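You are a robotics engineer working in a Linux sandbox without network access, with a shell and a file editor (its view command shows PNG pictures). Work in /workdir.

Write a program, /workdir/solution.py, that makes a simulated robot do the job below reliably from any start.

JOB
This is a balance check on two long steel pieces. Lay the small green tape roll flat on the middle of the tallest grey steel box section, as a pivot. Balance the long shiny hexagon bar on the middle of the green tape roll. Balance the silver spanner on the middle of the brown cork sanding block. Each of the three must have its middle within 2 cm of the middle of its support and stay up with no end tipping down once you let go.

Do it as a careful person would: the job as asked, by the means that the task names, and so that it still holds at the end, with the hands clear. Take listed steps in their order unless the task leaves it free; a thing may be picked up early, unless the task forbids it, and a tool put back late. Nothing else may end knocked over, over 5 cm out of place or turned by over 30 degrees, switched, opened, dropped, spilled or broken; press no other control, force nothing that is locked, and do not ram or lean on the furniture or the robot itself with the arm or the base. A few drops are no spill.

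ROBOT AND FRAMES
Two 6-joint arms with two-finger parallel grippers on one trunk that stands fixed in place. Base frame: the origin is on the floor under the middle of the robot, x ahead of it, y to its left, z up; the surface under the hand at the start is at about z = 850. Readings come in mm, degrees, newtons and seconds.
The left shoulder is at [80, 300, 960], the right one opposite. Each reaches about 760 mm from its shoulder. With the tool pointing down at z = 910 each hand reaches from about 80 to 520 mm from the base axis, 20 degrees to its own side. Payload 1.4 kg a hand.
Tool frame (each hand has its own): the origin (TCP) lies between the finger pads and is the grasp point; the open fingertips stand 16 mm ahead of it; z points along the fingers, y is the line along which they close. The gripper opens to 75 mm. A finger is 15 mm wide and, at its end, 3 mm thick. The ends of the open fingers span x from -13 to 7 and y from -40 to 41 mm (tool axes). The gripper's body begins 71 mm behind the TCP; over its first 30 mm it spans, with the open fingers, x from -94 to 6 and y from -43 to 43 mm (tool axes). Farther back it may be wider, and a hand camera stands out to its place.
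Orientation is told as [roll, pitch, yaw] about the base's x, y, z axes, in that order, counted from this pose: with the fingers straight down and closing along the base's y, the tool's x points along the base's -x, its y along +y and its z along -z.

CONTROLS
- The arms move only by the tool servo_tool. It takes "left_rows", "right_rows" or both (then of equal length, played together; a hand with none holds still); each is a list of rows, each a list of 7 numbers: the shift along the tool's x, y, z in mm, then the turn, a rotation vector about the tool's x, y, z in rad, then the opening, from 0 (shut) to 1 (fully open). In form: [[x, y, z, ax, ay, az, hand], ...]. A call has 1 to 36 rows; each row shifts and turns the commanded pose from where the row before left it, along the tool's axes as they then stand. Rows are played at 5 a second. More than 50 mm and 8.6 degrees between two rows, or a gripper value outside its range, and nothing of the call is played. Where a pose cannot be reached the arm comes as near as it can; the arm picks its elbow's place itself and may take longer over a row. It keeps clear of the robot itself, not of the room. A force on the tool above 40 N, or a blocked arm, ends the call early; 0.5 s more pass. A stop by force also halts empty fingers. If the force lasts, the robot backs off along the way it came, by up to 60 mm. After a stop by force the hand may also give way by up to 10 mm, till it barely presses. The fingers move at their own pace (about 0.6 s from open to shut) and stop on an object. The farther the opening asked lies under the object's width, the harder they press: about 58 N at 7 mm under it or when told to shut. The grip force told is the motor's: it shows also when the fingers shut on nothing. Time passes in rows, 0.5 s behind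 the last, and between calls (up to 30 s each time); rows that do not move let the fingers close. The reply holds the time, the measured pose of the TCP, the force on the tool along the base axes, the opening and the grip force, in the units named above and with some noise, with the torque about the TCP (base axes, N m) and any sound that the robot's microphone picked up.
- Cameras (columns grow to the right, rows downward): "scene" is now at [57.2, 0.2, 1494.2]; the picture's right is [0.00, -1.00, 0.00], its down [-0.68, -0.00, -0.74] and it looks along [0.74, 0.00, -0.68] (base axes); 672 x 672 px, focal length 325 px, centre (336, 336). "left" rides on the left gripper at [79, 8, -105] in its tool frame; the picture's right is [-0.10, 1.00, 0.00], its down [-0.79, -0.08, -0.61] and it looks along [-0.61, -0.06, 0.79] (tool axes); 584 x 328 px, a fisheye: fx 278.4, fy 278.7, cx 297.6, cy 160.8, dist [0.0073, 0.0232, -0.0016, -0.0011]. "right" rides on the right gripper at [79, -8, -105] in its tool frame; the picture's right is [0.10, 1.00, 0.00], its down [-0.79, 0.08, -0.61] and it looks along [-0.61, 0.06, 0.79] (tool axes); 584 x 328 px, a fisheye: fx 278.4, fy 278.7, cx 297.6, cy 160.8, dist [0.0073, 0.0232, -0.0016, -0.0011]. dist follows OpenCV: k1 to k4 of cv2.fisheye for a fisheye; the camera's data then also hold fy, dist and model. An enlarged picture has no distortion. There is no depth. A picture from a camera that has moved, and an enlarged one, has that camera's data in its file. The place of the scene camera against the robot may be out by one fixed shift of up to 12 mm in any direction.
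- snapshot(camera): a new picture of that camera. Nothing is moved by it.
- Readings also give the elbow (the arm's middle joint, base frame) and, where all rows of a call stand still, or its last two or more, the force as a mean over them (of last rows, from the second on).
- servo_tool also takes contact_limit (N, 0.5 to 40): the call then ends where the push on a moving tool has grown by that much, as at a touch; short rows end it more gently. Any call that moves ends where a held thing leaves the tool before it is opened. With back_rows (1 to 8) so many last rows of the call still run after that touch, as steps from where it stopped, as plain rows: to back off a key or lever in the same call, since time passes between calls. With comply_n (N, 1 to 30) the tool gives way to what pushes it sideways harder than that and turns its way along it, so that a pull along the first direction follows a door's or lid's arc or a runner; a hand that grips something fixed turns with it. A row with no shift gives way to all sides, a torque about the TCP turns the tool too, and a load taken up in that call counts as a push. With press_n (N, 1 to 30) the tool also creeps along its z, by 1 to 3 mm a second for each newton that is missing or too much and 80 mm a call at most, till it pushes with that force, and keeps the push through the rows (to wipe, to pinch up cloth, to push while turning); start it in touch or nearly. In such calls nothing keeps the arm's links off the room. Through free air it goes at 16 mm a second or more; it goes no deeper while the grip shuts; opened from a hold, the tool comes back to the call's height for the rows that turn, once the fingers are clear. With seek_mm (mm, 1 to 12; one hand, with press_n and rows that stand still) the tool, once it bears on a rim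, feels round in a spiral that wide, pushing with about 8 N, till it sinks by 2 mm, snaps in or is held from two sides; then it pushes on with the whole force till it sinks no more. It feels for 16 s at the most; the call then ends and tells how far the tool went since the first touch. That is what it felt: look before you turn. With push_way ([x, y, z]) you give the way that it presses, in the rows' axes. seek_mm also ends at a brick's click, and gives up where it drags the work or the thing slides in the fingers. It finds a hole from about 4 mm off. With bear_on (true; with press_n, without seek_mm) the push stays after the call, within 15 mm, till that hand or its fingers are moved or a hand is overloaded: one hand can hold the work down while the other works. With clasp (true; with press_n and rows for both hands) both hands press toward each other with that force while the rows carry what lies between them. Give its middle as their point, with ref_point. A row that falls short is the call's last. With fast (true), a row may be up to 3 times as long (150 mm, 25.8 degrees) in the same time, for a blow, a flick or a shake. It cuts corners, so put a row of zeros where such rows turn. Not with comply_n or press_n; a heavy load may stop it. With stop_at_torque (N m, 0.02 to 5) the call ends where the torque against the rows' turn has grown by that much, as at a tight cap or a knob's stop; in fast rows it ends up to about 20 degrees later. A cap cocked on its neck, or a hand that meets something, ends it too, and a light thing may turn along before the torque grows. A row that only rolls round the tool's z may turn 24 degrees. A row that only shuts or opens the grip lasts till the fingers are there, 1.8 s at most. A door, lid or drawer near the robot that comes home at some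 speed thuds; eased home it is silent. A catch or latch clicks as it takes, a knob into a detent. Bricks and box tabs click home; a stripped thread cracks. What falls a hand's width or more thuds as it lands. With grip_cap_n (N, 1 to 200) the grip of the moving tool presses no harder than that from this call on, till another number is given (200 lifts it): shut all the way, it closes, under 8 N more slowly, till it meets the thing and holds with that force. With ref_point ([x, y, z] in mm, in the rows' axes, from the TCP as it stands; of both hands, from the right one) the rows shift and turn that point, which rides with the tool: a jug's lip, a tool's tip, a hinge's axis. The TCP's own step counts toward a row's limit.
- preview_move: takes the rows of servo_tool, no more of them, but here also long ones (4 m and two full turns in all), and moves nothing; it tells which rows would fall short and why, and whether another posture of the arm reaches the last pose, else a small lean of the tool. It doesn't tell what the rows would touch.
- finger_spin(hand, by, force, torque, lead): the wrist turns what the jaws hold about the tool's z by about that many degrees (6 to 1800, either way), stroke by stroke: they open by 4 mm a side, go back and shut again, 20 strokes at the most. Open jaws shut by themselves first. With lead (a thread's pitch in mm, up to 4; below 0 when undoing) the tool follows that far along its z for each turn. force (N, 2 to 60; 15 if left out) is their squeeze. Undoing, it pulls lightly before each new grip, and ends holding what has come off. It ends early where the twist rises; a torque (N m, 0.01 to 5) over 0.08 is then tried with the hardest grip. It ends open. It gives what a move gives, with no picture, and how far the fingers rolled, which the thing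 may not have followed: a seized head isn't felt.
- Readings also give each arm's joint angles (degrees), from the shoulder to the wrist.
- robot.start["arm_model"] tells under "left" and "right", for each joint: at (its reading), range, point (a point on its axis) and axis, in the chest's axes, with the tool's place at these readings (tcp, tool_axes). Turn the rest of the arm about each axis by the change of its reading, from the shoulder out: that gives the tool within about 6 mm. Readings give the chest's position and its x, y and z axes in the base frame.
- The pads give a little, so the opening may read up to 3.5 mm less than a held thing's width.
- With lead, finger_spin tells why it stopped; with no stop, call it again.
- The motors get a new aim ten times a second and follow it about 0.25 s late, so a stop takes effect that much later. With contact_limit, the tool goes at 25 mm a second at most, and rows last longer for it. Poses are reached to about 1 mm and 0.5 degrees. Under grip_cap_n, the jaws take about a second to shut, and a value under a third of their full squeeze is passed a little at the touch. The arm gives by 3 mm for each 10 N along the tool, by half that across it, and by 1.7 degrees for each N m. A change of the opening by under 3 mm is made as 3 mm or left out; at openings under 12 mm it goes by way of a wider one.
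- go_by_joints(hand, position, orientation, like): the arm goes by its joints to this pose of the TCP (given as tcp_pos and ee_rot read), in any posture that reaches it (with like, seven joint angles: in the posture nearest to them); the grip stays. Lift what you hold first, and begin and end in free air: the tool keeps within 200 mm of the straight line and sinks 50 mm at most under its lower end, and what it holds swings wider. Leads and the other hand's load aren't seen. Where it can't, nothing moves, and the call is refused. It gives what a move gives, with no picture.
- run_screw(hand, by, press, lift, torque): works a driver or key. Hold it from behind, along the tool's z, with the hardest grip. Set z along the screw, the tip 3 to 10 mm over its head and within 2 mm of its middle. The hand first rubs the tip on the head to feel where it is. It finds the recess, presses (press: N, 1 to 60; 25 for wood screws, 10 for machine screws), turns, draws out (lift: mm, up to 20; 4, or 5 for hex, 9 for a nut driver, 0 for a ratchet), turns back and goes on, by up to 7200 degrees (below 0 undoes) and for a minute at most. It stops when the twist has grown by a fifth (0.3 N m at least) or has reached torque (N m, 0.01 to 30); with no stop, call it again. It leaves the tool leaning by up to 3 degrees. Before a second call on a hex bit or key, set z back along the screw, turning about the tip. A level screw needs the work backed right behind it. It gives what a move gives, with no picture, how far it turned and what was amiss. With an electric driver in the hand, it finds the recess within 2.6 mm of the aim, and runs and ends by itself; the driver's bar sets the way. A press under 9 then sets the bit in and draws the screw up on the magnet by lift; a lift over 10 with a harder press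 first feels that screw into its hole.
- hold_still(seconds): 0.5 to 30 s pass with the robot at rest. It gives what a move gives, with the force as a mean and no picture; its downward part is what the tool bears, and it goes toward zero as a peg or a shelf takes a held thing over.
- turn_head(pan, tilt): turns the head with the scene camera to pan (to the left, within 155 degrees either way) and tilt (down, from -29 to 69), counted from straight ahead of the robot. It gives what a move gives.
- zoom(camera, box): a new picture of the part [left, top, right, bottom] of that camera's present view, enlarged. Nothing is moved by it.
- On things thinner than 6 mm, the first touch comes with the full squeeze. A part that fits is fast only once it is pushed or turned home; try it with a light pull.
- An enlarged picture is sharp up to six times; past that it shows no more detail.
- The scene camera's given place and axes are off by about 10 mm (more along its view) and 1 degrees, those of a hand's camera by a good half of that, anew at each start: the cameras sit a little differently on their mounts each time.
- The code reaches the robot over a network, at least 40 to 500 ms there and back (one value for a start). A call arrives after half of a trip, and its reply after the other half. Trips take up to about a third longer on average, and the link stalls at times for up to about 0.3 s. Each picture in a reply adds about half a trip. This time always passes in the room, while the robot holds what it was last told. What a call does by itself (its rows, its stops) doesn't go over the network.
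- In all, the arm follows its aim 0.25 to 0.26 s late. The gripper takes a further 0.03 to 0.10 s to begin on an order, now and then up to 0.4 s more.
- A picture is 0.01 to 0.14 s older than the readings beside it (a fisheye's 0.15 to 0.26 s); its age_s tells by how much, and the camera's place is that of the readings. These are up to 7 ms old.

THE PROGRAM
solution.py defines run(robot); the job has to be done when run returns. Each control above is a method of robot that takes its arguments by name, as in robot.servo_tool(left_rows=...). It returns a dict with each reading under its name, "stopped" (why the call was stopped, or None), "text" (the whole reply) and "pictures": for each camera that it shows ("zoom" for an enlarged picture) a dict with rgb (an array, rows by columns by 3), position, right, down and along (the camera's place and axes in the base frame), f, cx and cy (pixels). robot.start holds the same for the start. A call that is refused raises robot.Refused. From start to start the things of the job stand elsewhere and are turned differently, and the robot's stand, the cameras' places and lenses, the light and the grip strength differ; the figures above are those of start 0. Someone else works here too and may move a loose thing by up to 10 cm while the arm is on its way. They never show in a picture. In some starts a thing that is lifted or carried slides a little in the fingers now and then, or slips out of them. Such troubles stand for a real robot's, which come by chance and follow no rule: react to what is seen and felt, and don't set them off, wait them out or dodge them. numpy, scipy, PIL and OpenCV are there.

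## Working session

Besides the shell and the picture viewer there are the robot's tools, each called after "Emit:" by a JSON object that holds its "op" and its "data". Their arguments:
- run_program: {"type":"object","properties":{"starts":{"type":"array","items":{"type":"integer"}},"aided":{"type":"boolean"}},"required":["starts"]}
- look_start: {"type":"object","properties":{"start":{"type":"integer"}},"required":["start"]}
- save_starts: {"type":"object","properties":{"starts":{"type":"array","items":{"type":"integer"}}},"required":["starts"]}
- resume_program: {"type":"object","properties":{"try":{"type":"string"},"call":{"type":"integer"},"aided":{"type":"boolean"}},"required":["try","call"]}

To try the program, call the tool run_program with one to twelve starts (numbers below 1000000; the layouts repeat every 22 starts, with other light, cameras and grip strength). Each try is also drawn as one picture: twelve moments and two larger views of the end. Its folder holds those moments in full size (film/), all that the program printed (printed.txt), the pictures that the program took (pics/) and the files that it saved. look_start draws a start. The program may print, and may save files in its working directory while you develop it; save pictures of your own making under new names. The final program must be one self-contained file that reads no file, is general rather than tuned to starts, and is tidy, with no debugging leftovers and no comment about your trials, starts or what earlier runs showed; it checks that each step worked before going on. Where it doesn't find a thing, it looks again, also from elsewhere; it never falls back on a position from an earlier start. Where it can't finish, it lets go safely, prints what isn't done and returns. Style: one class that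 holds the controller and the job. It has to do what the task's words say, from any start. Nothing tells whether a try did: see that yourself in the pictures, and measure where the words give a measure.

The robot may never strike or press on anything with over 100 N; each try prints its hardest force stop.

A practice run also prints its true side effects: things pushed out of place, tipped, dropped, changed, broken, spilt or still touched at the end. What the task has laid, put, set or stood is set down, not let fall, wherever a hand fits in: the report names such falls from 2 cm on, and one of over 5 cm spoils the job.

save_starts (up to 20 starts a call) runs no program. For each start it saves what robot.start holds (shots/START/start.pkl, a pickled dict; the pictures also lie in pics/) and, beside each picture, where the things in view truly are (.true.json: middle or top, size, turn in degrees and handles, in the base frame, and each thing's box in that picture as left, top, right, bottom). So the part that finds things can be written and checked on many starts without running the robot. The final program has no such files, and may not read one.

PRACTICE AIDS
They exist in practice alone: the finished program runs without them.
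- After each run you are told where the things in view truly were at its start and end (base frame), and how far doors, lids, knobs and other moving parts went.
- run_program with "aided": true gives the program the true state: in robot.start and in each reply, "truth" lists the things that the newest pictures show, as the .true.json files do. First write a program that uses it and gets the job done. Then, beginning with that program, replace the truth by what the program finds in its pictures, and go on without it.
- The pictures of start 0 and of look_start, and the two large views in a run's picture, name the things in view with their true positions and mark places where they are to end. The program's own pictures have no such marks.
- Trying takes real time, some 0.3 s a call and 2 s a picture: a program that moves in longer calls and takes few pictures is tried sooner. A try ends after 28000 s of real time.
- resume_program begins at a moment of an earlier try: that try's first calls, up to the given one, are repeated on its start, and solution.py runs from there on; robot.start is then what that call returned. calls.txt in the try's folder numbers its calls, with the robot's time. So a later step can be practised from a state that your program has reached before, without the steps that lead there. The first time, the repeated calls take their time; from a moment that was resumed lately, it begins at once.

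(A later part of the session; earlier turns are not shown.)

View /workdir/view/a.png

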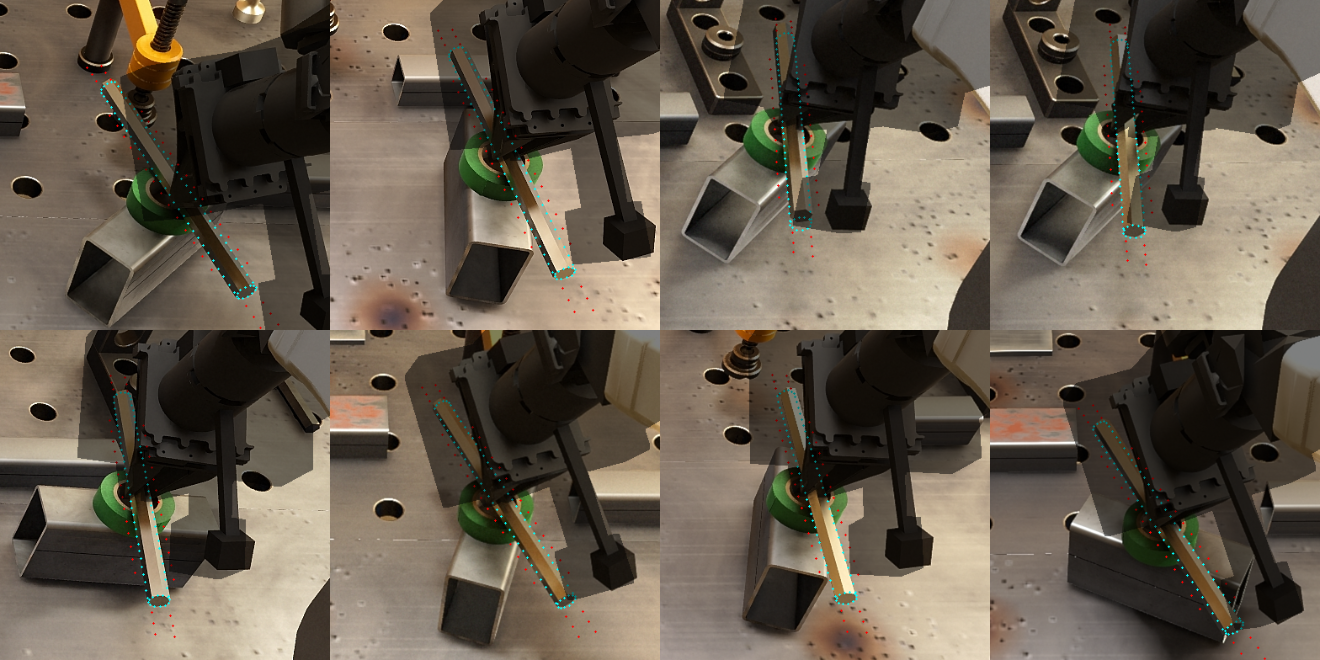

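```bash
cd /workdir && wc -l main.py && sed -n 1,420p main.py
```

```text
1038 main.py
"""Balance check: tape roll on the tall box section, hexagon bar on the tape, spanner on the cork block.

Lengths are in mm and angles in degrees. A tool pose is (x, y, z, azimuth, tilt): the fingers close
along a level line and lean forward by the tilt. A thing's place is (x, y, z, yaw) of its middle.
"""
from collections import Counter
from itertools import product
from types import SimpleNamespace as Record

import cv2
import numpy as np
from scipy.spatial import cKDTree
from scipy.spatial.transform import Rotation

TAPE, BOX, BAR, SPANNER, CORK = "tape roll", "tall box section", "hexagon bar", "spanner", "cork block"
SUPPORT = {TAPE: BOX, BAR: TAPE, SPANNER: CORK}
SIZE = {BOX: (150, 50, 80), CORK: (110, 62, 30), TAPE: (62, 62, 19), BAR: (240, 15, 15), SPANNER: (174, 30, 9)}
# gap: opening on the way in and out; width: opening that shows a hold; tips: fingertips above the
# thing's underside; shifts: how far short of its middle it may be taken.
GRIP = {
    TAPE: Record(gap=75, width=(54, 66), force=25, tips=3, shifts=(0,)),
    BAR: Record(gap=40, width=(10, 19), force=200, tips=1.5, shifts=(0, 12, 24)),
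    SPANNER: Record(gap=40, width=(7, 19), force=200, tips=0, shifts=(0,)),
}
# Distance of a middle from its seat: beyond the first it is set anew, beyond the second the step is not done.
CENTRED, ACCEPTED = 13, 18
TRIES = 7

TABLE = 850.0
SIDE = {"left": 1, "right": -1}
JOINTS = (0, 1, 3, 4, 5, 6)
FULL_GAP = 75.0
PAD = np.array([0.0, 0.0, 10.0])
TOOL_DOWN = np.diag([-1.0, 1.0, -1.0])
UP = np.array([0.0, 0.0, 1.0, 0.0, 0.0])
BLOCKED = 100
# Stations on the way to a working pose: so far behind it and so far above it.
FAR_LOOK, NEAR_LOOK, HOVER = (100, 70), (20, 35), (0, 20)
# A leaning tool creeps forward by about this much as its load comes to rest.
CREEP = 2
# Bearing and distance from the arm's base, height, azimuth and tilt (left arm; mirrored for the right).
PARKED = (70, 260, 1000, 70, 15)
CALIBRATION_POSES = ((5, 400, 1000, -45, 18), (0, 330, 1000, 0, 25), (-20, 380, 1000, -25, 35),
                     (-30, 450, 990, 30, 25), (-40, 480, 1000, -40, 25), (-25, 420, 1000, -90, 22),
                     (-25, 360, 985, -10, 6), (0, 430, 1000, 35, 25))
SEARCH_POSES = ((20, 270, 1030, 10, 18), (-15, 290, 1030, -15, 18), (-45, 340, 1030, -35, 20),
                (-35, 430, 1020, 30, 28), (10, 400, 1020, -60, 25))

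# Unknown errors: a mount (shift, turn) for each head pan; a mount, joint zeros and a base for each arm.
HEAD_PANS, HEAD_TILT = (-30, 30, 0), 50
SLOT = {0: 0, -30: 6, 30: 12, "left": 18, "right": 36}
DEGREE = np.pi / 180
ERROR_SPREAD = np.array(
    [10, 10, 15, DEGREE, DEGREE, DEGREE] + 2 * ([5] * 3 + [0.5 * DEGREE] * 3)
    + 2 * ([5, 5, 10] + [0.7 * DEGREE] * 3 + [1.5 * DEGREE] * 5 + [4 * DEGREE] + [5] * 3 + [0.4 * DEGREE] * 3))
MAP_CORNER, MAP_SHAPE = np.array([220.0, -760.0]), (800, 1560)

# Agreement of edges needed to find a thing anywhere, and to confirm it where it is expected.
FOUND, CONFIRMED = 0.5, 0.4
YAWS = {TAPE: [0], BOX: range(-90, 90, 4), CORK: range(-90, 90, 5), BAR: range(-90, 90, 2),
        SPANNER: range(-180, 180, 3)}
# Least brightness and greenness of the upper face, next to the table's.
LEAST_TINT = {TAPE: (-0.6, 0.25), BOX: (-0.2, -0.05), CORK: (0.3, 0.05), BAR: (-0.1, 0.01), SPANNER: (-0.1, 0.01)}


# ---------------------------------------------------------------- geometry

def tool_axes(pose):
    """Rotation matrices of tool poses."""
    azimuth, tilt = np.radians(pose[..., 3]), np.radians(pose[..., 4])
    z = np.stack([np.cos(azimuth) * np.sin(tilt), np.sin(azimuth) * np.sin(tilt), -np.cos(tilt)], -1)
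    y = np.stack([-np.sin(azimuth), np.cos(azimuth), np.zeros_like(azimuth)], -1)
    return np.stack([np.cross(y, z), y, z], -1)


def turn(vector):
    return Rotation.from_rotvec(vector).as_matrix()


def heading(degrees):
    angle = np.radians(degrees)
    return np.stack([np.cos(angle), np.sin(angle), np.zeros_like(angle)], -1)


def put(points, place):
    """Points of a thing's own frame in the base frame, for one place or many."""
    place = np.asarray(place, float)[..., None, :]
    return (place[..., :3] + points[:, :1] * heading(place[..., 3]) + points[:, 1:2] * heading(place[..., 3] + 90)
            + points[:, 2:] * [0, 0, 1])


def lattice(*axes):
    return np.stack(np.meshgrid(*axes, indexing="ij"), -1).reshape(-1, len(axes)).astype(float)


def body_points(name):
    """Points that fill a thing, in its own frame."""
    points = lattice(*(np.linspace(-side / 2, side / 2, int(side / 7) + 2) for side in SIZE[name]))
    return points[np.hypot(points[:, 0], points[:, 1]) < SIZE[name][0] / 2 + 1] if name == TAPE else points


def over(places, support, place, margin):
    """Whether these places lie over a support that stands at this place."""
    away = places[..., :3] - place[:3]
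    return ((np.abs(away @ heading(place[3])) < SIZE[support][0] / 2 + margin)
            & (np.abs(away @ heading(place[3] + 90)) < SIZE[support][1] / 2 + margin))


def hand_bodies(gap):
    """Convex sets of points in the tool frame that cover each finger and the gripper's body."""
    tip, root = lattice((-7, 6), (0, 4), [16]), lattice((-52, 7), (0, 36), [-55])
    finger = np.linspace(tip, root, 6).reshape(-1, 3) + [0, gap / 2, 0]
    return [finger, finger * [1, -1, 1], lattice((-94, -40, 7), np.linspace(-75, 75, 7), (-62, -100))]


def hand_spheres(gap):
    """Spheres (x, y, z, radius) in the tool frame that cover fingers, body, camera and wrist."""
    fingers = [(x, side * (gap / 2 + out), z, radius) for side in (-1, 1)
               for x, out, z, radius in ((0, 1, 10, 5), (-5, 5, -6, 11), (-15, 10, -25, 17), (-30, 16, -50, 26))]
    body = [(x, y, -90, 26) for x in (-72, -44, -16) for y in (-22, 22)]
    rest = [(25, 0, -112, 12), (50, 0, -110, 12), (80, 0, -107, 20), (-44, 0, -130, 42), (-44, 0, -175, 50)]
    return np.array(fingers + body + rest, float)


def load_spheres(name, hold, tilt):
    """Spheres in the tool frame that cover a thing held level, with its middle at hold."""
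    length, width, height = SIZE[name]
    if name == TAPE:
        points, radius = (length - height) / 2 * heading(np.arange(0, 360, 45)), height / 2
    else:
        points, radius = lattice(np.linspace(8 - length / 2, length / 2 - 8, 13), [0], [0]), 10
    return np.c_[hold + points @ tool_axes(np.array([0, 0, 0, 0, tilt])), np.full(len(points), radius)]


def planned_hold(name, tilt, shift):
    """The thing's middle in the tool frame when it is taken with this tilt, so far short of its middle."""
    above_tips = 6 * np.cos(np.radians(tilt)) + 5 * np.sin(np.radians(tilt))
    pad = np.array([-shift, 0, GRIP[name].tips + above_tips - SIZE[name][2] / 2])
    return PAD - pad @ tool_axes(np.array([0, 0, 0, 0, tilt]))


def holding_pose(place, tilt, hold):
    """Tool poses that bring the point hold of the tool to these places, with the yaw as azimuth."""
    pose = np.concatenate([place, np.full_like(place[..., :1], tilt)], -1)
    pose[..., :3] -= tool_axes(pose) @ hold
    return pose


def backed(pose, back, up, aside=0):
    """Poses so far behind, above and to the left of these."""
    shift = aside * heading(pose[..., 3] + 90) - back * heading(pose[..., 3])
    return pose + np.concatenate([shift, np.zeros_like(pose[..., :2])], -1) + up * UP


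def arm_geometry(start, hand):
    """Link lengths and joint ranges from the robot's own arm model."""
    model = start["arm_model"][hand]
    points, axes = np.array(model["point"]) + start["chest position"], np.array(model["axis"], float)
    wrist = points[6] + axes[6] * ((points[5] - points[6]) @ axes[6])
    upper, fore = points[3] - points[1], points[4] - points[3]
    lengths = np.linalg.norm([upper, fore, wrist - points[4]], axis=1)
    return Record(points=points, axes=axes, at=np.array(model["at"]), limit=np.array(model["range"])[:, 1],
                  base=np.r_[points[0, :2], points[1, 2]], offset=np.linalg.norm((points[1] - points[0])[:2]),
                  lengths=lengths, bend=model["at"][3] - np.degrees(np.arccos(upper @ fore / lengths[0] / lengths[1])),
                  wrist=np.array(model["tool_axes"]) @ (wrist - model["tcp"] - start["chest position"]))


# ---------------------------------------------------------------- cameras

def twist_at(view, errors):
    twist = view.basis @ errors
    return view.eye + twist[:3], turn(twist[3:])


def corrected(view, errors):
    """The view with its camera where the calibration says that it truly is."""
    eye, rotation = twist_at(view, errors)
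    return Record(**{**vars(view), "eye": eye, "axes": view.axes @ rotation.T})


def project(view, points):
    """Pixels (column, row) at which a view shows points."""
    local = (points - view.eye) @ view.axes.T
    if view.dist is None:
        return local[..., :2] / np.maximum(local[..., 2:], 1e-3) * view.focal + view.centre
    radius = np.hypot(local[..., 0], local[..., 1]) + 1e-9
    angle = np.arctan2(radius, local[..., 2])
    scale = angle * np.polyval([*view.dist[::-1], 1], angle * angle) / radius
    return local[..., :2] * scale[..., None] * view.focal + view.centre


def uncovered(view, bodies):
    """Mask of the pixels that these convex sets of points leave free."""
    cover = np.zeros(view.open.shape, np.uint8)
    for points in bodies:
        cv2.fillConvexPoly(cover, cv2.convexHull(np.clip(project(view, points), -3000, 3000).astype(np.int32)), 1)
    return cv2.dilate(cover, np.ones((7, 7), np.uint8)) == 0


def masked(view, ignored, blank=()):
    """The view with the parts behind the first bodies left out, and those behind the second ones free of edges."""
    return Record(**{**vars(view), "open": view.open * uncovered(view, ignored),
                     "edges": view.edges * uncovered(view, blank)[..., None] if blank else view.edges})


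def from_above(views, z=TABLE, corner=MAP_CORNER, shape=MAP_SHAPE):
    """Map of the level plane at z (rows along x, columns along y) and the mask of what the views cover."""
    points = lattice(corner[0] + np.arange(shape[0]), corner[1] + np.arange(shape[1]), [z])
    picture, seen = np.zeros((*shape, 3), np.uint8), np.zeros(shape, bool)
    for view in views:
        pixels = project(view, points).reshape(*shape, 2).astype(np.float32)
        part = cv2.remap(view.open, pixels, None, cv2.INTER_LINEAR) > 0.99
        picture[part] = cv2.remap(view.rgb, pixels, None, cv2.INTER_LINEAR)[part]
        seen |= part
    return picture, seen


def blur(image, sigma):
    return cv2.GaussianBlur(image, (0, 0), sigma)


def texture(picture):
    """Fine pattern of a map, freed of brightness and glare."""
    grey = np.log(cv2.cvtColor(picture, cv2.COLOR_RGB2GRAY).astype(np.float32) + 20)
    band = blur(grey, 1.3) - blur(grey, 4)
    return np.tanh(band / (2 * np.sqrt(blur(band * band, 12)) + 0.01))


def match_patches(first, second, usable, reach, step):
    """Table points of one texture map and the points of another where the same patch is found."""
    half, pairs = 18, []
    edge = half + reach
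    usable = cv2.erode(usable.astype(np.uint8), np.ones((2 * half + 5,) * 2, np.uint8))
    for i, j in product(range(edge, MAP_SHAPE[0] - edge, step), range(edge, MAP_SHAPE[1] - edge, step)):
        if not usable[i, j]:
            continue
        fit = cv2.matchTemplate(second[i - edge:i + edge + 1, j - edge:j + edge + 1],
                                first[i - half:i + half + 1, j - half:j + half + 1], cv2.TM_CCOEFF_NORMED)
        _, peak, _, (b, a) = cv2.minMaxLoc(fit)
        if peak < 0.5 or not (0 < a < 2 * reach and 0 < b < 2 * reach):
            continue
        near = fit[a - 1:a + 2, b - 1:b + 2]
        mixed = (near[0, 2] + near[2, 0] - near[0, 0] - near[2, 2]) / 4
        bend = np.array([[2 * peak - near[0, 1] - near[2, 1], mixed], [mixed, 2 * peak - near[1, 0] - near[1, 2]]])
        weak, strong = np.linalg.eigvalsh(bend)
        if weak > 0.2 * strong:
            fine = np.linalg.solve(bend, [(near[2, 1] - near[0, 1]) / 2, (near[1, 2] - near[1, 0]) / 2])
            pairs.append([[i, j], fine + [i + a - reach, j + b - reach]])
    pairs = np.reshape(pairs, (-1, 2, 2)) + MAP_CORNER
    return np.concatenate([pairs, np.full((len(pairs), 2, 1), TABLE)], -1)


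def table_hits(view, rays, errors):
    """Where rays of a view meet the table, and how that changes with the errors."""
    eye, rotation = twist_at(view, errors)
    rays = rays @ rotation.T
    rays = rays * (TABLE - eye[2]) / rays[:, 2:]
    motion = np.concatenate([np.broadcast_to(np.eye(3), (len(rays), 3, 3)), np.cross(np.eye(3), rays[:, None])], 1)
    slope = motion[..., :2] - motion[..., 2:] * (rays[:, None, :2] / rays[:, None, 2:])
    return (eye + rays)[:, :2], slope.transpose(0, 2, 1) @ view.basis


def solve_errors(links, errors, scales):
    """Errors under which linked rays meet on the table, and the number of links that hold in each view."""
    for scale in np.repeat(scales, 4):
        normal, gradient, held = np.diag(ERROR_SPREAD ** -2), errors / ERROR_SPREAD ** 2, []
        for first, second in links:
            (a, slope_a), (b, slope_b) = table_hits(*first, errors), table_hits(*second, errors)
            weight = (1 + ((a - b) ** 2).sum(1) / scale ** 2) ** -2
            held.append(int((weight > 0.25).sum()))
            weight = np.repeat(weight, 2) * 20 / (20 + weight.sum()) / max(1, scale / 3) ** 2
            slope = (slope_a - slope_b).reshape(-1, len(errors))
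            normal += slope.T @ (slope * weight[:, None])
            gradient += slope.T @ ((a - b).ravel() * weight)
        errors = errors - np.linalg.solve(normal, gradient)
    return errors, held


def standing_points(front, others):
    """Points above the table, from the parallax between the head's front views and its turned views."""
    eye, pitch = front[0].eye, 2
    picture, seen = from_above(front)
    pattern = texture(picture)[::pitch, ::pitch]
    maps = [(views[0].eye, texture(picture), part) for views in others for picture, part in [from_above(views)]]
    grid = np.stack(np.meshgrid(np.arange(0, MAP_SHAPE[1], pitch), np.arange(0, MAP_SHAPE[0], pitch)), -1)
    ratios, costs = np.arange(0, 1.3, 0.02), []
    for ratio in ratios:
        total, count = np.zeros_like(pattern), np.zeros_like(pattern)
        for other_eye, other, part in maps:
            source = (grid + ratio * (eye - other_eye)[1::-1]).astype(np.float32)
            covered = cv2.remap(part.astype(np.float32), source, None, cv2.INTER_NEAREST)
            total += covered * (cv2.remap(other, source, None, cv2.INTER_LINEAR) - pattern) ** 2
            count += covered
        costs.append((blur(total, 2.5) + 0.02) / (blur(count * pattern ** 2, 2.5) + 0.02))
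    costs = np.array(costs)
    best, ratio = costs.min(0), ratios[costs.argmin(0)]
    sure = seen[::pitch, ::pitch] & (best < 0.45) & (best < 0.5 * costs[:2].min(0))
    shadow = np.c_[grid[sure][:, ::-1] + MAP_CORNER, np.full(sure.sum(), TABLE)]
    points = shadow + (eye - shadow) * (ratio[sure] / (1 + ratio[sure]))[:, None]
    points = points[points[:, 0] > MAP_CORNER[0] + 80]
    for radius, least in ((10, 20), (14, 70), (14, 25)):
        points = points[cKDTree(points).query_ball_point(points, radius, return_length=True) >= least]
    return np.unique(np.round(points / 8), axis=0) * 8


# ---------------------------------------------------------------- finding things

def edge(points, weight, faces=((0, 0, 1), (0, 0, 1)), bulge=0):
    """Samples of an edge: point, tangent, the normals of its two faces, silhouette offset and weight."""
    tangents = np.gradient(points, axis=0)
    tangents /= np.linalg.norm(tangents, axis=1, keepdims=True)
    columns = [points, tangents, *faces, [bulge], [weight / len(points)]]
    return np.hstack([np.broadcast_to(column, (len(points), np.shape(column)[-1])) for column in columns])


def block_edges(size):
    half, edges = np.array(size) / 2, []
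    for along, a, b in product(range(3), (-1, 1), (-1, 1)):
        way, first, second = np.roll(np.eye(3), -along, 0) * [[1], [a], [b]]
        points = half * (first + second + np.linspace(-0.85, 0.85, int(size[along] / 9) + 3)[:, None] * way)
        edges.append(edge(points, np.sqrt(size[along]), (first, second)))
    return edges


def tape_edges():
    out, up = heading(np.arange(0, 360, 10)), np.array([0, 0, 1])
    rings = [edge(radius * out + 9.5 * up, weight) for radius, weight in ((31, 2), (20, 1), (16.5, 1))]
    return rings + [edge(31 * out - 9.5 * up, 2, (out, -up))]


def blanks(length):
    """Lines beside and beyond a slender thing, where an edge along it speaks against a match."""
    end = length / 2
    lines = [([25 - end, 15, 0], [end - 35, 15, 0], -1.0), ([end + 12, 7, 0], [end + 32, 7, 0], -0.6),
             ([-end - 12, 7, 0], [-end - 32, 7, 0], -0.6)]
    return [edge(np.linspace(a, b, int(abs(b[0] - a[0]) / 14) + 2) * [1, side, 1], weight)
            for a, b, weight in lines for side in (-1, 1)]


def bar_edges():
    out, edges = np.roll(heading(np.arange(0, 360, 30)), 1, axis=1), blanks(240)
    for sign in (-1, 1):
        edges.append(edge(np.linspace([-116, 0, 0], [116, 0, 0], 30), 3, bulge=7.4 * sign))
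        edges.append(edge(7.4 * out + [120 * sign, 0, 0], 1.5, (out, (sign, 0, 0))))
    return edges


def spanner_edges():
    x, out = np.linspace(-58, 58, 16), heading(np.arange(0, 360, 24))
    edges = blanks(174) + [edge(radius * out + [-75, 0, 4], 1.3) for radius in (6.3, 10.5)]
    for side in ([1, 1, 1], [1, -1, 1]):
        edges.append(edge(np.c_[x, np.interp(x, (-58, 0, 35, 58), (5.5, 6.2, 7.2, 9.3)), np.ones_like(x)] * side, 2))
        edges.append(edge((15 * heading(np.arange(55, 131, 15)) + [75, 0, 1]) * side, 1))
    return edges


EDGES = {name: np.concatenate(edges) for name, edges in (
    (TAPE, tape_edges()), (BOX, block_edges(SIZE[BOX])), (BAR, bar_edges()),
    (SPANNER, spanner_edges()), (CORK, block_edges(SIZE[CORK])))}


def tints(rgb):
    """Brightness, warmth and greenness on a logarithmic scale."""
    mix = np.array([[0.33, 1, -0.5], [0.33, 0, 1], [0.33, -1, -0.5]], np.float32)
    return np.log(rgb.astype(np.float32) + 20) @ mix


def edge_field(rgb):
    """Each pixel's gradient with its angle doubled; the length tends to 1 on a clear, straight edge."""
    rows, columns = np.gradient(blur(tints(rgb), 0.8), axis=(0, 1))
    parts = [columns ** 2 - rows ** 2, 2 * columns * rows, columns ** 2 + rows ** 2]
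    tensor = blur(np.stack([part.sum(-1) for part in parts], -1), 0.8)
    return tensor[..., :2] / (tensor[..., 2:] + 0.03 ** 2)


def sample(image, pixels):
    flat = pixels.reshape(len(pixels), -1, 2).astype(np.float32)
    return cv2.remap(image, flat, None, cv2.INTER_LINEAR)


def agreement(name, places, views):
    """How well a thing's edges show in the views at each of these places, up to 1."""
    model, total, seen, facing = EDGES[name], 0, 0, 0
    points = put(model[:, :3], places)
    tangents, first, second = (put(model[:, k:k + 3], places * [0, 0, 0, 1]) for k in (3, 6, 9))
    for view in views:
        sight = view.eye - points
        aside = np.cross(tangents, sight)
        rim = points + aside * model[:, 12:13] / np.linalg.norm(aside, axis=-1, keepdims=True)
        pixels = project(view, rim)
        way = (project(view, rim + tangents) - pixels) @ [1, 1j]
        field = sample(view.edges, pixels) @ [1, -1j]
        weight = model[:, 13] * (np.maximum((first * sight).sum(-1), (second * sight).sum(-1)) > 0)
        facing = np.maximum(weight, 0).sum(-1)
        weight = weight * sample(view.open, pixels)
        along = -(field * way / (way.conj() + 1e-9)).real
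        total = total + (weight * np.where(weight > 0, along, np.maximum(along, 0))).sum(-1)
        seen = seen + np.maximum(weight, 0).sum(-1)
    return total / np.maximum(seen, 0.45 * facing)


def refine(name, start, views, stiffness=0.0):
    """The nearby place that agrees best with the views, and its agreement; stiffness holds it near the start."""
    spins = [0] if name == TAPE else np.array([-100, 0, 100]) / SIZE[name][0]
    offsets, place = lattice(range(-6, 7) if name == BAR else range(-2, 3), range(-2, 3), [0], spins), start
    for step in (3, 1.5, 0.7):
        places = np.c_[put(step * offsets[:, :3], place), place[3] + step * offsets[:, 3]]
        scores = agreement(name, places, views)
        best = np.argmax(scores - stiffness * ((places - start)[:, :2] ** 2).sum(1))
        place = places[best]
    return place, scores[best]


def candidates(name, views, middle, reach):
    """Level places within reach of a point where a thing's upper outline fits the views, best first."""
    model = EDGES[name]
    top = model[:, 2].max() if name in (TAPE, BOX, CORK) else 0
    model = model[(np.abs(model[:, 2] - top) < 8) & (np.abs(model[:, 5]) < 0.6)]
    outline = model[:, :3] + np.outer(model[:, 12], [0, 1, 0])
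    margin, (rows, columns) = int(np.linalg.norm(outline, axis=1).max() / 2) + 2, reach
```

```bash
cd /workdir && sed -n 420,800p main.py
```

```text
    margin, (rows, columns) = int(np.linalg.norm(outline, axis=1).max() / 2) + 2, reach
    corner = np.subtract(middle[:2], reach)
    picture, _ = from_above(views, middle[2] + top, corner - 2 * margin, [2 * (side + 2 * margin) for side in reach])
    real, imaginary = cv2.split(cv2.resize(edge_field(picture), None, fx=0.5, fy=0.5, interpolation=cv2.INTER_AREA))
    best, best_yaw = np.full(reach, -np.inf, np.float32), np.zeros(reach)
    for yaw in YAWS[name]:
        cells = np.rint(put(outline, [0, 0, 0, yaw]) / 2).astype(int) + margin
        ways = -model[:, 13] * (put(model[:, 3:6], [0, 0, 0, yaw]) @ [1j, 1, 0]) ** 2
        score = np.zeros(reach, np.float32)
        for (i, j, _), way in zip(cells, ways):
            cv2.scaleAdd(real[i:i + rows, j:j + columns], way.real, score, score)
            cv2.scaleAdd(imaginary[i:i + rows, j:j + columns], way.imag, score, score)
        best_yaw[score > best] = yaw
        best = np.maximum(best, score)
    peaks = np.argwhere(best == cv2.dilate(best, np.ones((7, 7), np.uint8)))
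    peaks = peaks[np.argsort(-best[tuple(peaks.T)])]
    return np.c_[corner + 2 * peaks + 0.5, np.full(len(peaks), middle[2]), best_yaw[tuple(peaks.T)]]


def off_colour(name, place, views):
    """How far a thing's upper face at this place is too dark or not green enough, next to the table."""
    length, width, height = SIZE[name]
    across = width * (np.linspace(-0.4, 0.4, 5) if name in (BOX, CORK) else np.array([-0.125, 0.125]))
    face = lattice(length * np.linspace(-0.4, 0.4, 12), across, [0])
    face = put((26 * heading(np.arange(0, 360, 15)) if name == TAPE else face) + [0, 0, height / 2], place)
    found = []
    for view in views:
        pixels = project(view, face)[None]
        usual = np.median(tints(view.rgb[::9, ::9]), axis=(0, 1))
        found.extend(tints(sample(view.rgb, pixels)[sample(view.open, pixels) > 0.9]) - usual)
    return np.maximum(LEAST_TINT[name] - np.median(found, 0)[::2], 0) @ [0.5, 2] if found else 0.3


# ---------------------------------------------------------------- controller and job

class BalanceCheck:
    """Calibrates cameras and arms on the table's pattern, then carries out and checks each step."""

    def __init__(self, robot):
        self.robot = robot
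        self.state = robot.start
        self.arms = {hand: arm_geometry(robot.start, hand) for hand in SIDE}
        self.errors = np.zeros(len(ERROR_SPREAD))
        self.gap = dict.fromkeys(SIDE, FULL_GAP)
        self.places = {}
        self.unseen = list(SIZE)
        self.doubted = {}
        self.tries = Counter()
        self.clutter = np.empty((0, 3))
        self.load = None
        self.head_view = None

    # ------------------------------------------------------------ where the arms are

    def arm_basis(self, hand, point):
        """How the errors of an arm shift and turn a point that rides on its hand."""
        arm, slot = self.arms[hand], SLOT[hand]
        basis = np.zeros((6, len(self.errors)))
        rotation, shift = np.eye(3), np.zeros(3)
        for column, joint in enumerate(JOINTS, slot + 6):
            axis, pivot = rotation @ arm.axes[joint], rotation @ arm.points[joint] + shift
            basis[:, column] = np.r_[np.cross(axis, point - pivot), axis]
            swing = turn(axis * np.radians(self.state[hand + "_joint angles"][joint] - arm.at[joint]))
            rotation, shift = swing @ rotation, swing @ (shift - pivot) + pivot
        basis[:, slot + 12:slot + 18] = np.eye(6)
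        basis[:3, slot + 15:slot + 18] = np.cross(np.eye(3), point - arm.base).T
        return basis

    def tool(self, hand):
        """True position and axes of a tool, and the axes that its readings tell."""
        position = np.array(self.state[hand + "_tcp_pos"], float)
        told = Rotation.from_euler("xyz", self.state[hand + "_ee_rot"], degrees=True).as_matrix() @ TOOL_DOWN
        twist = self.arm_basis(hand, position) @ self.errors
        return position + twist[:3], turn(twist[3:]) @ told, told

    def pose(self, hand):
        position, axes, _ = self.tool(hand)
        return np.r_[position, np.degrees([np.arctan2(-axes[0, 1], axes[1, 1]), np.arctan2(-axes[2, 0], -axes[2, 2])])]

    def polar(self, hand, pose):
        offset = pose[..., :2] - self.arms[hand].base[:2]
        bearing = np.degrees(np.arctan2(offset[..., 1], offset[..., 0]))
        return np.concatenate([np.stack([bearing, np.linalg.norm(offset, axis=-1)], -1), pose[..., 2:]], -1)

    def cartesian(self, hand, polar):
        flat = self.arms[hand].base[:2] + polar[..., 1:2] * heading(polar[..., 0])[..., :2]
        return np.concatenate([flat, polar[..., 2:]], -1)

    def own_side(self, hand, polar):
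        """A pose given in polar form for the left arm, mirrored for the right one."""
        return self.cartesian(hand, np.array(polar, float) * [SIDE[hand], 1, 1, SIDE[hand], 1])

    def reach_margin(self, hand, poses):
        """How far poses are from the end of the arm's reach (mm) or of a joint's range (degrees)."""
        arm, axes = self.arms[hand], tool_axes(poses)
        upper, fore, last = arm.lengths
        wrist = poses[..., :3] + axes @ arm.wrist - arm.base - self.errors[SLOT[hand] + 12:SLOT[hand] + 15]
        radius = np.hypot(wrist[..., 0], wrist[..., 1])
        outward = wrist * [1, 1, 0] / radius[..., None]
        pitch = np.arctan2((axes[..., 2] * outward).sum(-1), axes[..., 2, 2]) % (2 * np.pi)
        across = np.sin(pitch)[..., None] * [0, 0, 1] - np.cos(pitch)[..., None] * outward
        roll = np.arccos(np.clip(-(axes[..., 0] * across).sum(-1), -1, 1))
        ahead, above = radius - arm.offset - last * np.sin(pitch), wrist[..., 2] - last * np.cos(pitch)
        span = np.hypot(ahead, above)
        elbow = np.arccos(np.clip((span ** 2 - upper ** 2 - fore ** 2) / (2 * upper * fore), -1, 1))
        shoulder = np.arctan2(ahead, above) - np.arctan2(fore * np.sin(elbow), upper + fore * np.cos(elbow))
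        return np.minimum.reduce([upper + fore - span, arm.limit[3] - 25 - arm.bend - np.degrees(elbow),
                                  arm.limit[4] - np.abs(np.degrees(pitch - shoulder - elbow) - arm.bend),
                                  arm.limit[6] - 10 - np.degrees(roll)])

    # ------------------------------------------------------------ moving

    def path(self, hand, start, goal, count):
        """Poses from start to goal on an arc about the arm's base."""
        return self.cartesian(hand, np.linspace(self.polar(hand, start), self.polar(hand, goal), count + 1))

    def play(self, hand, rows, **options):
        """Play rows with the present opening; a force stop or a lost load is a setback."""
        rows = [[*map(float, row), self.gap[hand] / FULL_GAP] for row in rows]
        self.state = self.robot.servo_tool(**{hand + "_rows": rows}, **options)
        if self.load and self.load.hand == hand and not self.holds(hand, self.load.name):
            name, self.load = self.load.name, None
            raise RuntimeError(f"the {name} left the fingers")
        if self.state["stopped"]:
            raise RuntimeError(f"the {hand} arm was stopped: {self.state['stopped']}")

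    def holds(self, hand, name):
        least, most = GRIP[name].width
        return least < self.state[hand + "_opening"] < most

    def move(self, hand, goal, step=35):
        """One move by the difference between the tool's pose and the goal."""
        start, (_, axes, told) = self.pose(hand), self.tool(hand)
        lean = Rotation.from_matrix(tool_axes(start).T @ axes).as_rotvec()
        length = np.linalg.norm(np.diff(self.path(hand, start, goal, 8)[:, :3], axis=0), axis=1).sum()
        angle = np.linalg.norm(goal[3:] - start[3:]) + np.degrees(np.linalg.norm(lean))
        rows = max(length / min(step, 16), angle / 4) if self.load else length / step
        count = int(max(min(rows, 35), angle / 7.5)) + 1
        poses = self.path(hand, start, goal, count)
        frames = tool_axes(poses) @ turn(np.linspace(lean, 0, count + 1)) @ axes.T @ told
        shifts = np.einsum("nij,ni->nj", frames[:-1], np.diff(poses[:, :3], axis=0))
        turns = Rotation.from_matrix(frames[:-1].transpose(0, 2, 1) @ frames[1:]).as_rotvec()
        self.play(hand, np.c_[shifts, turns])

    def settle(self, hand, goal, tolerance, step=35):
        """Move to a pose and repeat the remainder, as joint friction leaves the tool short of it."""
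        for _ in range(2 if tolerance > 10 else 7):
            self.move(hand, goal, step)
            miss = self.pose(hand) - goal
            if np.linalg.norm(miss[:3]) < tolerance and np.abs(miss[3:]).max() < tolerance / 2:
                return
        if np.linalg.norm(miss[:3]) > tolerance + 12:
            raise RuntimeError(f"the {hand} arm does not reach its pose")

    def lower(self, hand, goal, beyond):
        """Sink in small steps until the tool is stopped (True) or is so far beyond the goal (False)."""
        lag, last = 0.0, self.pose(hand)
        for _ in range(30):
            height = last[2] - goal[2]
            if height < 0.7 - beyond:
                return False
            drop = min(np.clip(height / 2, 2.5, 8), height + beyond + 0.5)
            steer = 0.7 if height > 4 and lag < 3 else 0.0
            self.move(hand, last + steer * (goal - last) * (1 - UP) - drop * UP, step=4)
            now = self.pose(hand)
            lag = lag + drop if last[2] - now[2] < 0.25 * drop else 0.0
            last = now
            if lag > (7 if height < 5 else 18) or self.state[hand + "_contact_force"][2] > 8:
                return True
        return True

    def set_gap(self, hand, gap, **options):
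        self.gap[hand] = gap
        self.play(hand, np.zeros((4, 6)), **options)

    # ------------------------------------------------------------ planning

    def obstacles(self, *ignored):
        """Clutter and known things, without the ignored ones and those on which they lie."""
        tops = [self.places[name] for name in ignored if name in self.places]
        things = [put(body_points(name), place) for name, place in self.places.items()
                  if not any(top[2] >= place[2] and over(top, name, place, 8) for top in tops)]
        return cKDTree(np.concatenate([self.clutter, *things]))

    def strain(self, hand, poses, spheres, obstacles, room):
        """Cost of poses: it grows near the end of the reach and with less than so much room."""
        centres = poses[..., None, :3] + spheres[:, :3] @ np.swapaxes(tool_axes(poses), -1, -2)
        clear = (obstacles.query(centres, distance_upper_bound=50 + room)[0] - spheres[:, 3]).min(-1)
        reach = self.reach_margin(hand, poses)
        return ((np.maximum(room - clear, 0) / 8) ** 2 + (np.maximum(15 - reach, 0) / 8) ** 2
                + BLOCKED * (clear < 0) + BLOCKED * (reach < 2) + 5 * np.maximum(-reach, 0))

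    def best_route(self, hand, routes):
        """Of routes, each a cost and a list of corners, the corners of the one with the least strain."""
        start, spheres = self.pose(hand), hand_spheres(max(self.gap[hand], self.state[hand + "_opening"]))
        if self.load:
            spheres = np.r_[spheres, load_spheres(self.load.name, self.load.hold, self.load.tilt)]
        obstacles = self.obstacles()

        def total(route):
            cost, corners = route
            legs = np.array([self.path(hand, a, b, 16)[1:] for a, b in zip([start, *corners], corners)])
            strain = self.strain(hand, legs, spheres, obstacles, 35)
            return cost + strain.mean() + strain.max() / 2

        return min(routes, key=total)[1]

    def travel(self, hand, goal, tolerance):
        """Go to a pose on the lowest way that leaves room around the hand and its load."""
        start, routes = self.pose(hand), []
        for rise, pulls in product((0, 35, 70, 105), product((0, 60, 130), repeat=2)):
            height = max(start[2], goal[2]) + rise
            corners = [self.cartesian(hand, self.polar(hand, end) * (1 - UP) + [0, -pull, height, 0, 0])
                       for end, pull in zip((start, goal), pulls)]
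            routes.append((rise / 100 + sum(pulls) / 300, [*corners, goal]))
        for corner in self.best_route(hand, routes)[:-1]:
            if min(np.abs(corner - end).max() for end in (self.pose(hand), goal)) > 8:
                self.settle(hand, corner, 12)
        self.settle(hand, goal, tolerance)

    def lift(self, hand):
        """Raise the load; where something hangs over it, draw it out low first."""
        low = self.pose(hand) + 16 * UP
        routes = [(0, [low + 20 * UP])]
        for way, length in product((180, 90, -90), (60, 110)):
            aside = low + np.r_[length * heading(low[3] + way), 0, 0]
            routes.append((6 + length / 100, [low, aside, aside + 25 * UP]))
        for corner in self.best_route(hand, routes):
            self.settle(hand, corner, 7, step=10)

    def park(self, hand):
        """Draw the empty fingers out upward and fold the arm to its side, out of the head's sight."""
        goal = self.own_side(hand, PARKED)
        if self.gap[hand] == 0:
            self.set_gap(hand, min(FULL_GAP, max(40, self.state[hand + "_opening"] + 15)))
        if np.abs(self.pose(hand) - goal).max() > 40:
            if self.pose(hand)[2] < goal[2]:
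                self.settle(hand, self.pose(hand) + 40 * UP, 12, step=8)
            self.travel(hand, goal, 20)

    def station_cost(self, grip, places, tilt, obstacles, loaded):
        """Cost of coming to each of these places, empty or loaded, with the yaw as the tool's azimuth."""
        work, spheres = holding_pose(places, tilt, grip.hold), hand_spheres(GRIP[grip.name].gap)
        if loaded:
            spheres = np.r_[spheres, load_spheres(grip.name, grip.hold, grip.tilt)]
        poses = np.stack([work, work + 35 * UP, backed(work, *(NEAR_LOOK if loaded else FAR_LOOK))])
        askew = work[:, 3] - self.polar(grip.hand, work)[:, 0]
        return self.strain(grip.hand, poses, spheres, obstacles, 25).max(0) + (askew / 40) ** 2

    def grips(self, name):
        """All ways to hold a thing, with what each costs."""
        for hand, tilt, shift in product(SIDE, range(15, 46, 3), GRIP[name].shifts):
            if tilt <= 39 or name == TAPE or shift > 20:
                cost = ((tilt - 20) / 12) ** 2 + (shift / 12) ** 2
                yield Record(name=name, hand=hand, tilt=tilt, shift=shift, hold=planned_hold(name, tilt, shift)), cost

    def best_station(self, grip, places, obstacles, loaded):
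        """The cheapest of these places for a grip: its cost, the place and the tool's tilt there."""
        options = []
        for extra in (0, 5) if loaded else (0,):
            cost = self.station_cost(grip, places, grip.tilt + extra, obstacles, loaded)
            options.append((cost.min() + (extra / 2.5) ** 2, places[cost.argmin()], grip.tilt + extra))
        return min(options, key=lambda option: option[0])

    def takes(self, name):
        """A thing's place with each azimuth from which it can be taken."""
        x, y, z, yaw = self.places[name]
        azimuths = np.arange(-110, 111, 5) if name == TAPE else (yaw + np.array([0, 180]) + 180) % 360 - 180
        return lattice([x], [y], [z], azimuths)

    def seats(self, name):
        """A thing's place on the middle of its support, at each azimuth."""
        x, y, z, _ = self.places[SUPPORT[name]]
        return lattice([x], [y], [z + (SIZE[SUPPORT[name]][2] + SIZE[name][2]) / 2], np.arange(-110, 111, 5))

    def table_spots(self, name):
        """Places on the table, amid the things that are known to stand on it."""
        known = np.array(list(self.places.values()))
        low, high = known[:, :2].min(0), known[:, :2].max(0)
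        return lattice(np.arange(low[0] + 25, high[0] + 26, 45), np.arange(low[1], high[1] + 1, 45),
                       [TABLE + SIZE[name][2] / 2], np.arange(-60, 61, 20))

    def plan(self, name, seated):
        """A grip and its azimuth, and a spot of the table if the thing is not to go straight to its seat."""
        around, beside = self.obstacles(name), self.obstacles(name, SUPPORT[name])
        options = []
        for grip, cost in self.grips(name):
            take_cost, take, _ = self.best_station(grip, self.takes(name), around, False)
            seat_cost = self.best_station(grip, self.seats(name), beside, True)[0] if seated else 0
            options.append(Record(grip=grip, azimuth=take[3], first=cost + take_cost, second=cost + seat_cost,
                                  direct=cost + take_cost + seat_cost))
        best = min(options, key=lambda option: option.direct)
        if seated and best.direct < 40:
            return best.grip, best.azimuth, None
        spots, around = self.table_spots(name), self.obstacles()
        options = [option for option in options if option.grip.tilt % 2]
        costs = np.array([self.station_cost(option.grip, spots, option.grip.tilt, around, True) for option in options])
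        first = costs + [[option.first] for option in options]
        total = first.min(0) + (costs + [[option.second] for option in options]).min(0)
        if seated and best.direct < min(total.min() + 30, BLOCKED):
            return best.grip, best.azimuth, None
        if total.min() > BLOCKED:
            raise RuntimeError(f"no way was found to move the {name}")
        best = options[first[:, total.argmin()].argmin()]
        return best.grip, best.azimuth, spots[total.argmin()]

    # ------------------------------------------------------------ pictures and calibration

    def view(self, picture, owner):
        """A picture with its camera's data; the owner is a hand or the head's pan."""
        eye, axes = np.array(picture["position"], float), np.array([picture[k] for k in ("right", "down", "along")])
        rgb = np.ascontiguousarray(picture["rgb"], np.uint8)
        basis = self.arm_basis(owner, eye) if owner in SIDE else np.zeros((6, len(self.errors)))
        for slot in {SLOT[owner], SLOT[owner if owner in SIDE else 0]}:
            basis[:, slot:slot + 6] = np.kron(np.eye(2), axes.T)
        view = Record(rgb=rgb, edges=edge_field(rgb), open=np.ones(rgb.shape[:2], np.float32), eye=eye, axes=axes,
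                      basis=basis, dist=picture.get("dist"), centre=np.array([picture["cx"], picture["cy"]]),
                      focal=np.array([picture["f"], picture.get("fy", picture["f"])]))
        return corrected(view, self.errors)

    def hand_view(self, hand):
        """A picture from a hand at rest, without the parts that the gripper and its load cover."""
        self.state = self.robot.hold_still(seconds=0.5)
        view = self.view(self.robot.snapshot(camera=hand)["pictures"][hand], hand)
        position, axes, _ = self.tool(hand)
        bodies = hand_bodies(self.state[hand + "_opening"])
        if self.load:
            points = body_points(self.load.name) * ([1, 0.7, 1] if self.load.name == SPANNER else 1)
            bodies.append(self.load.hold + points @ tool_axes(np.array([0, 0, 0, 0, self.load.tilt])))
        return masked(view, [position + body @ axes.T for body in bodies])

    def turn_head(self, pan):
        self.state = self.robot.turn_head(pan=pan, tilt=HEAD_TILT)
        self.state = self.robot.hold_still(seconds=0.5)
        self.head_view = self.view(self.robot.snapshot(camera="scene")["pictures"]["scene"], pan)

    def zoom(self, point, span, pan=0):
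        """An enlarged picture from the head, about so wide around a point."""
        view = self.head_view
        size = view.rgb.shape[0]
        half = min(view.focal[0] * span / 2 / ((point - view.eye) @ view.axes[2]), size / 2)
        middle = np.clip(project(view, np.asarray(point, float)), half, size - half)
        box = [int(value) for value in (*(middle - half), *(middle + half))]
        return self.view(self.robot.zoom(camera="scene", box=box)["pictures"]["zoom"], pan)

    def table_views(self, pan=0):
        middles = (-430, 470, 20) if pan == 0 else (np.sign(pan) * 450, -np.sign(pan) * 70)
        return [self.zoom([560, y, TABLE], 640 if pan == 0 else 720, pan) for y in middles]

    def calibrate(self, higher):
        """Find the errors of cameras and arms from the table's pattern, and map what stands on the table."""
        self.errors, groups = np.zeros_like(self.errors), []
        for hand in SIDE:
            self.settle(hand, self.pose(hand) * (1 - UP) + (TABLE + 100) * UP, 12)
            self.settle(hand, self.pose(hand) * [1, 1, 1, 1, 0] + [0, 0, 50, 0, 15], 12)
            self.settle(hand, self.own_side(hand, PARKED), 20)
        for hand in SIDE:
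            for polar in CALIBRATION_POSES:
                self.settle(hand, self.own_side(hand, polar) + higher * UP, 25, step=45)
                groups.append([self.hand_view(hand)])
            self.settle(hand, self.own_side(hand, PARKED), 20)
        for pan in HEAD_PANS:
            self.turn_head(pan)
            groups.append(self.table_views(pan))
        held = self.fit_errors(groups[-1], groups[:-1])
        *turned, front = ([corrected(view, self.errors) for view in views] for views in groups[-3:])
        points = standing_points(front, turned)
        self.clutter = np.r_[points, points[points[:, 2] > TABLE + 100] + [0, 0, 100]]
        return all((views >= 8).sum() >= 4 for views in np.reshape(held[:-2], (2, -1)))

    def fit_errors(self, front, groups):
        """Fit the errors, coarsely and then finely; returns how many matches hold in each group of views."""
        for reach, step, scales in ((48, 24, (24, 12, 6, 3)), (10, 14, (4, 2))):
            picture, seen = from_above([corrected(view, self.errors) for view in front])
            pattern, links = texture(picture), []
            for views in groups:
                picture, part = from_above([corrected(view, self.errors) for view in views])
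                eye = views[0].eye
                rows, columns = np.ogrid[:MAP_SHAPE[0], :MAP_SHAPE[1]]
                steep = np.hypot(rows + MAP_CORNER[0] - eye[0], columns + MAP_CORNER[1] - eye[1]) < 2 * (eye[2] - TABLE)
                pairs = match_patches(texture(picture), pattern, part & seen & steep, reach, step)
```

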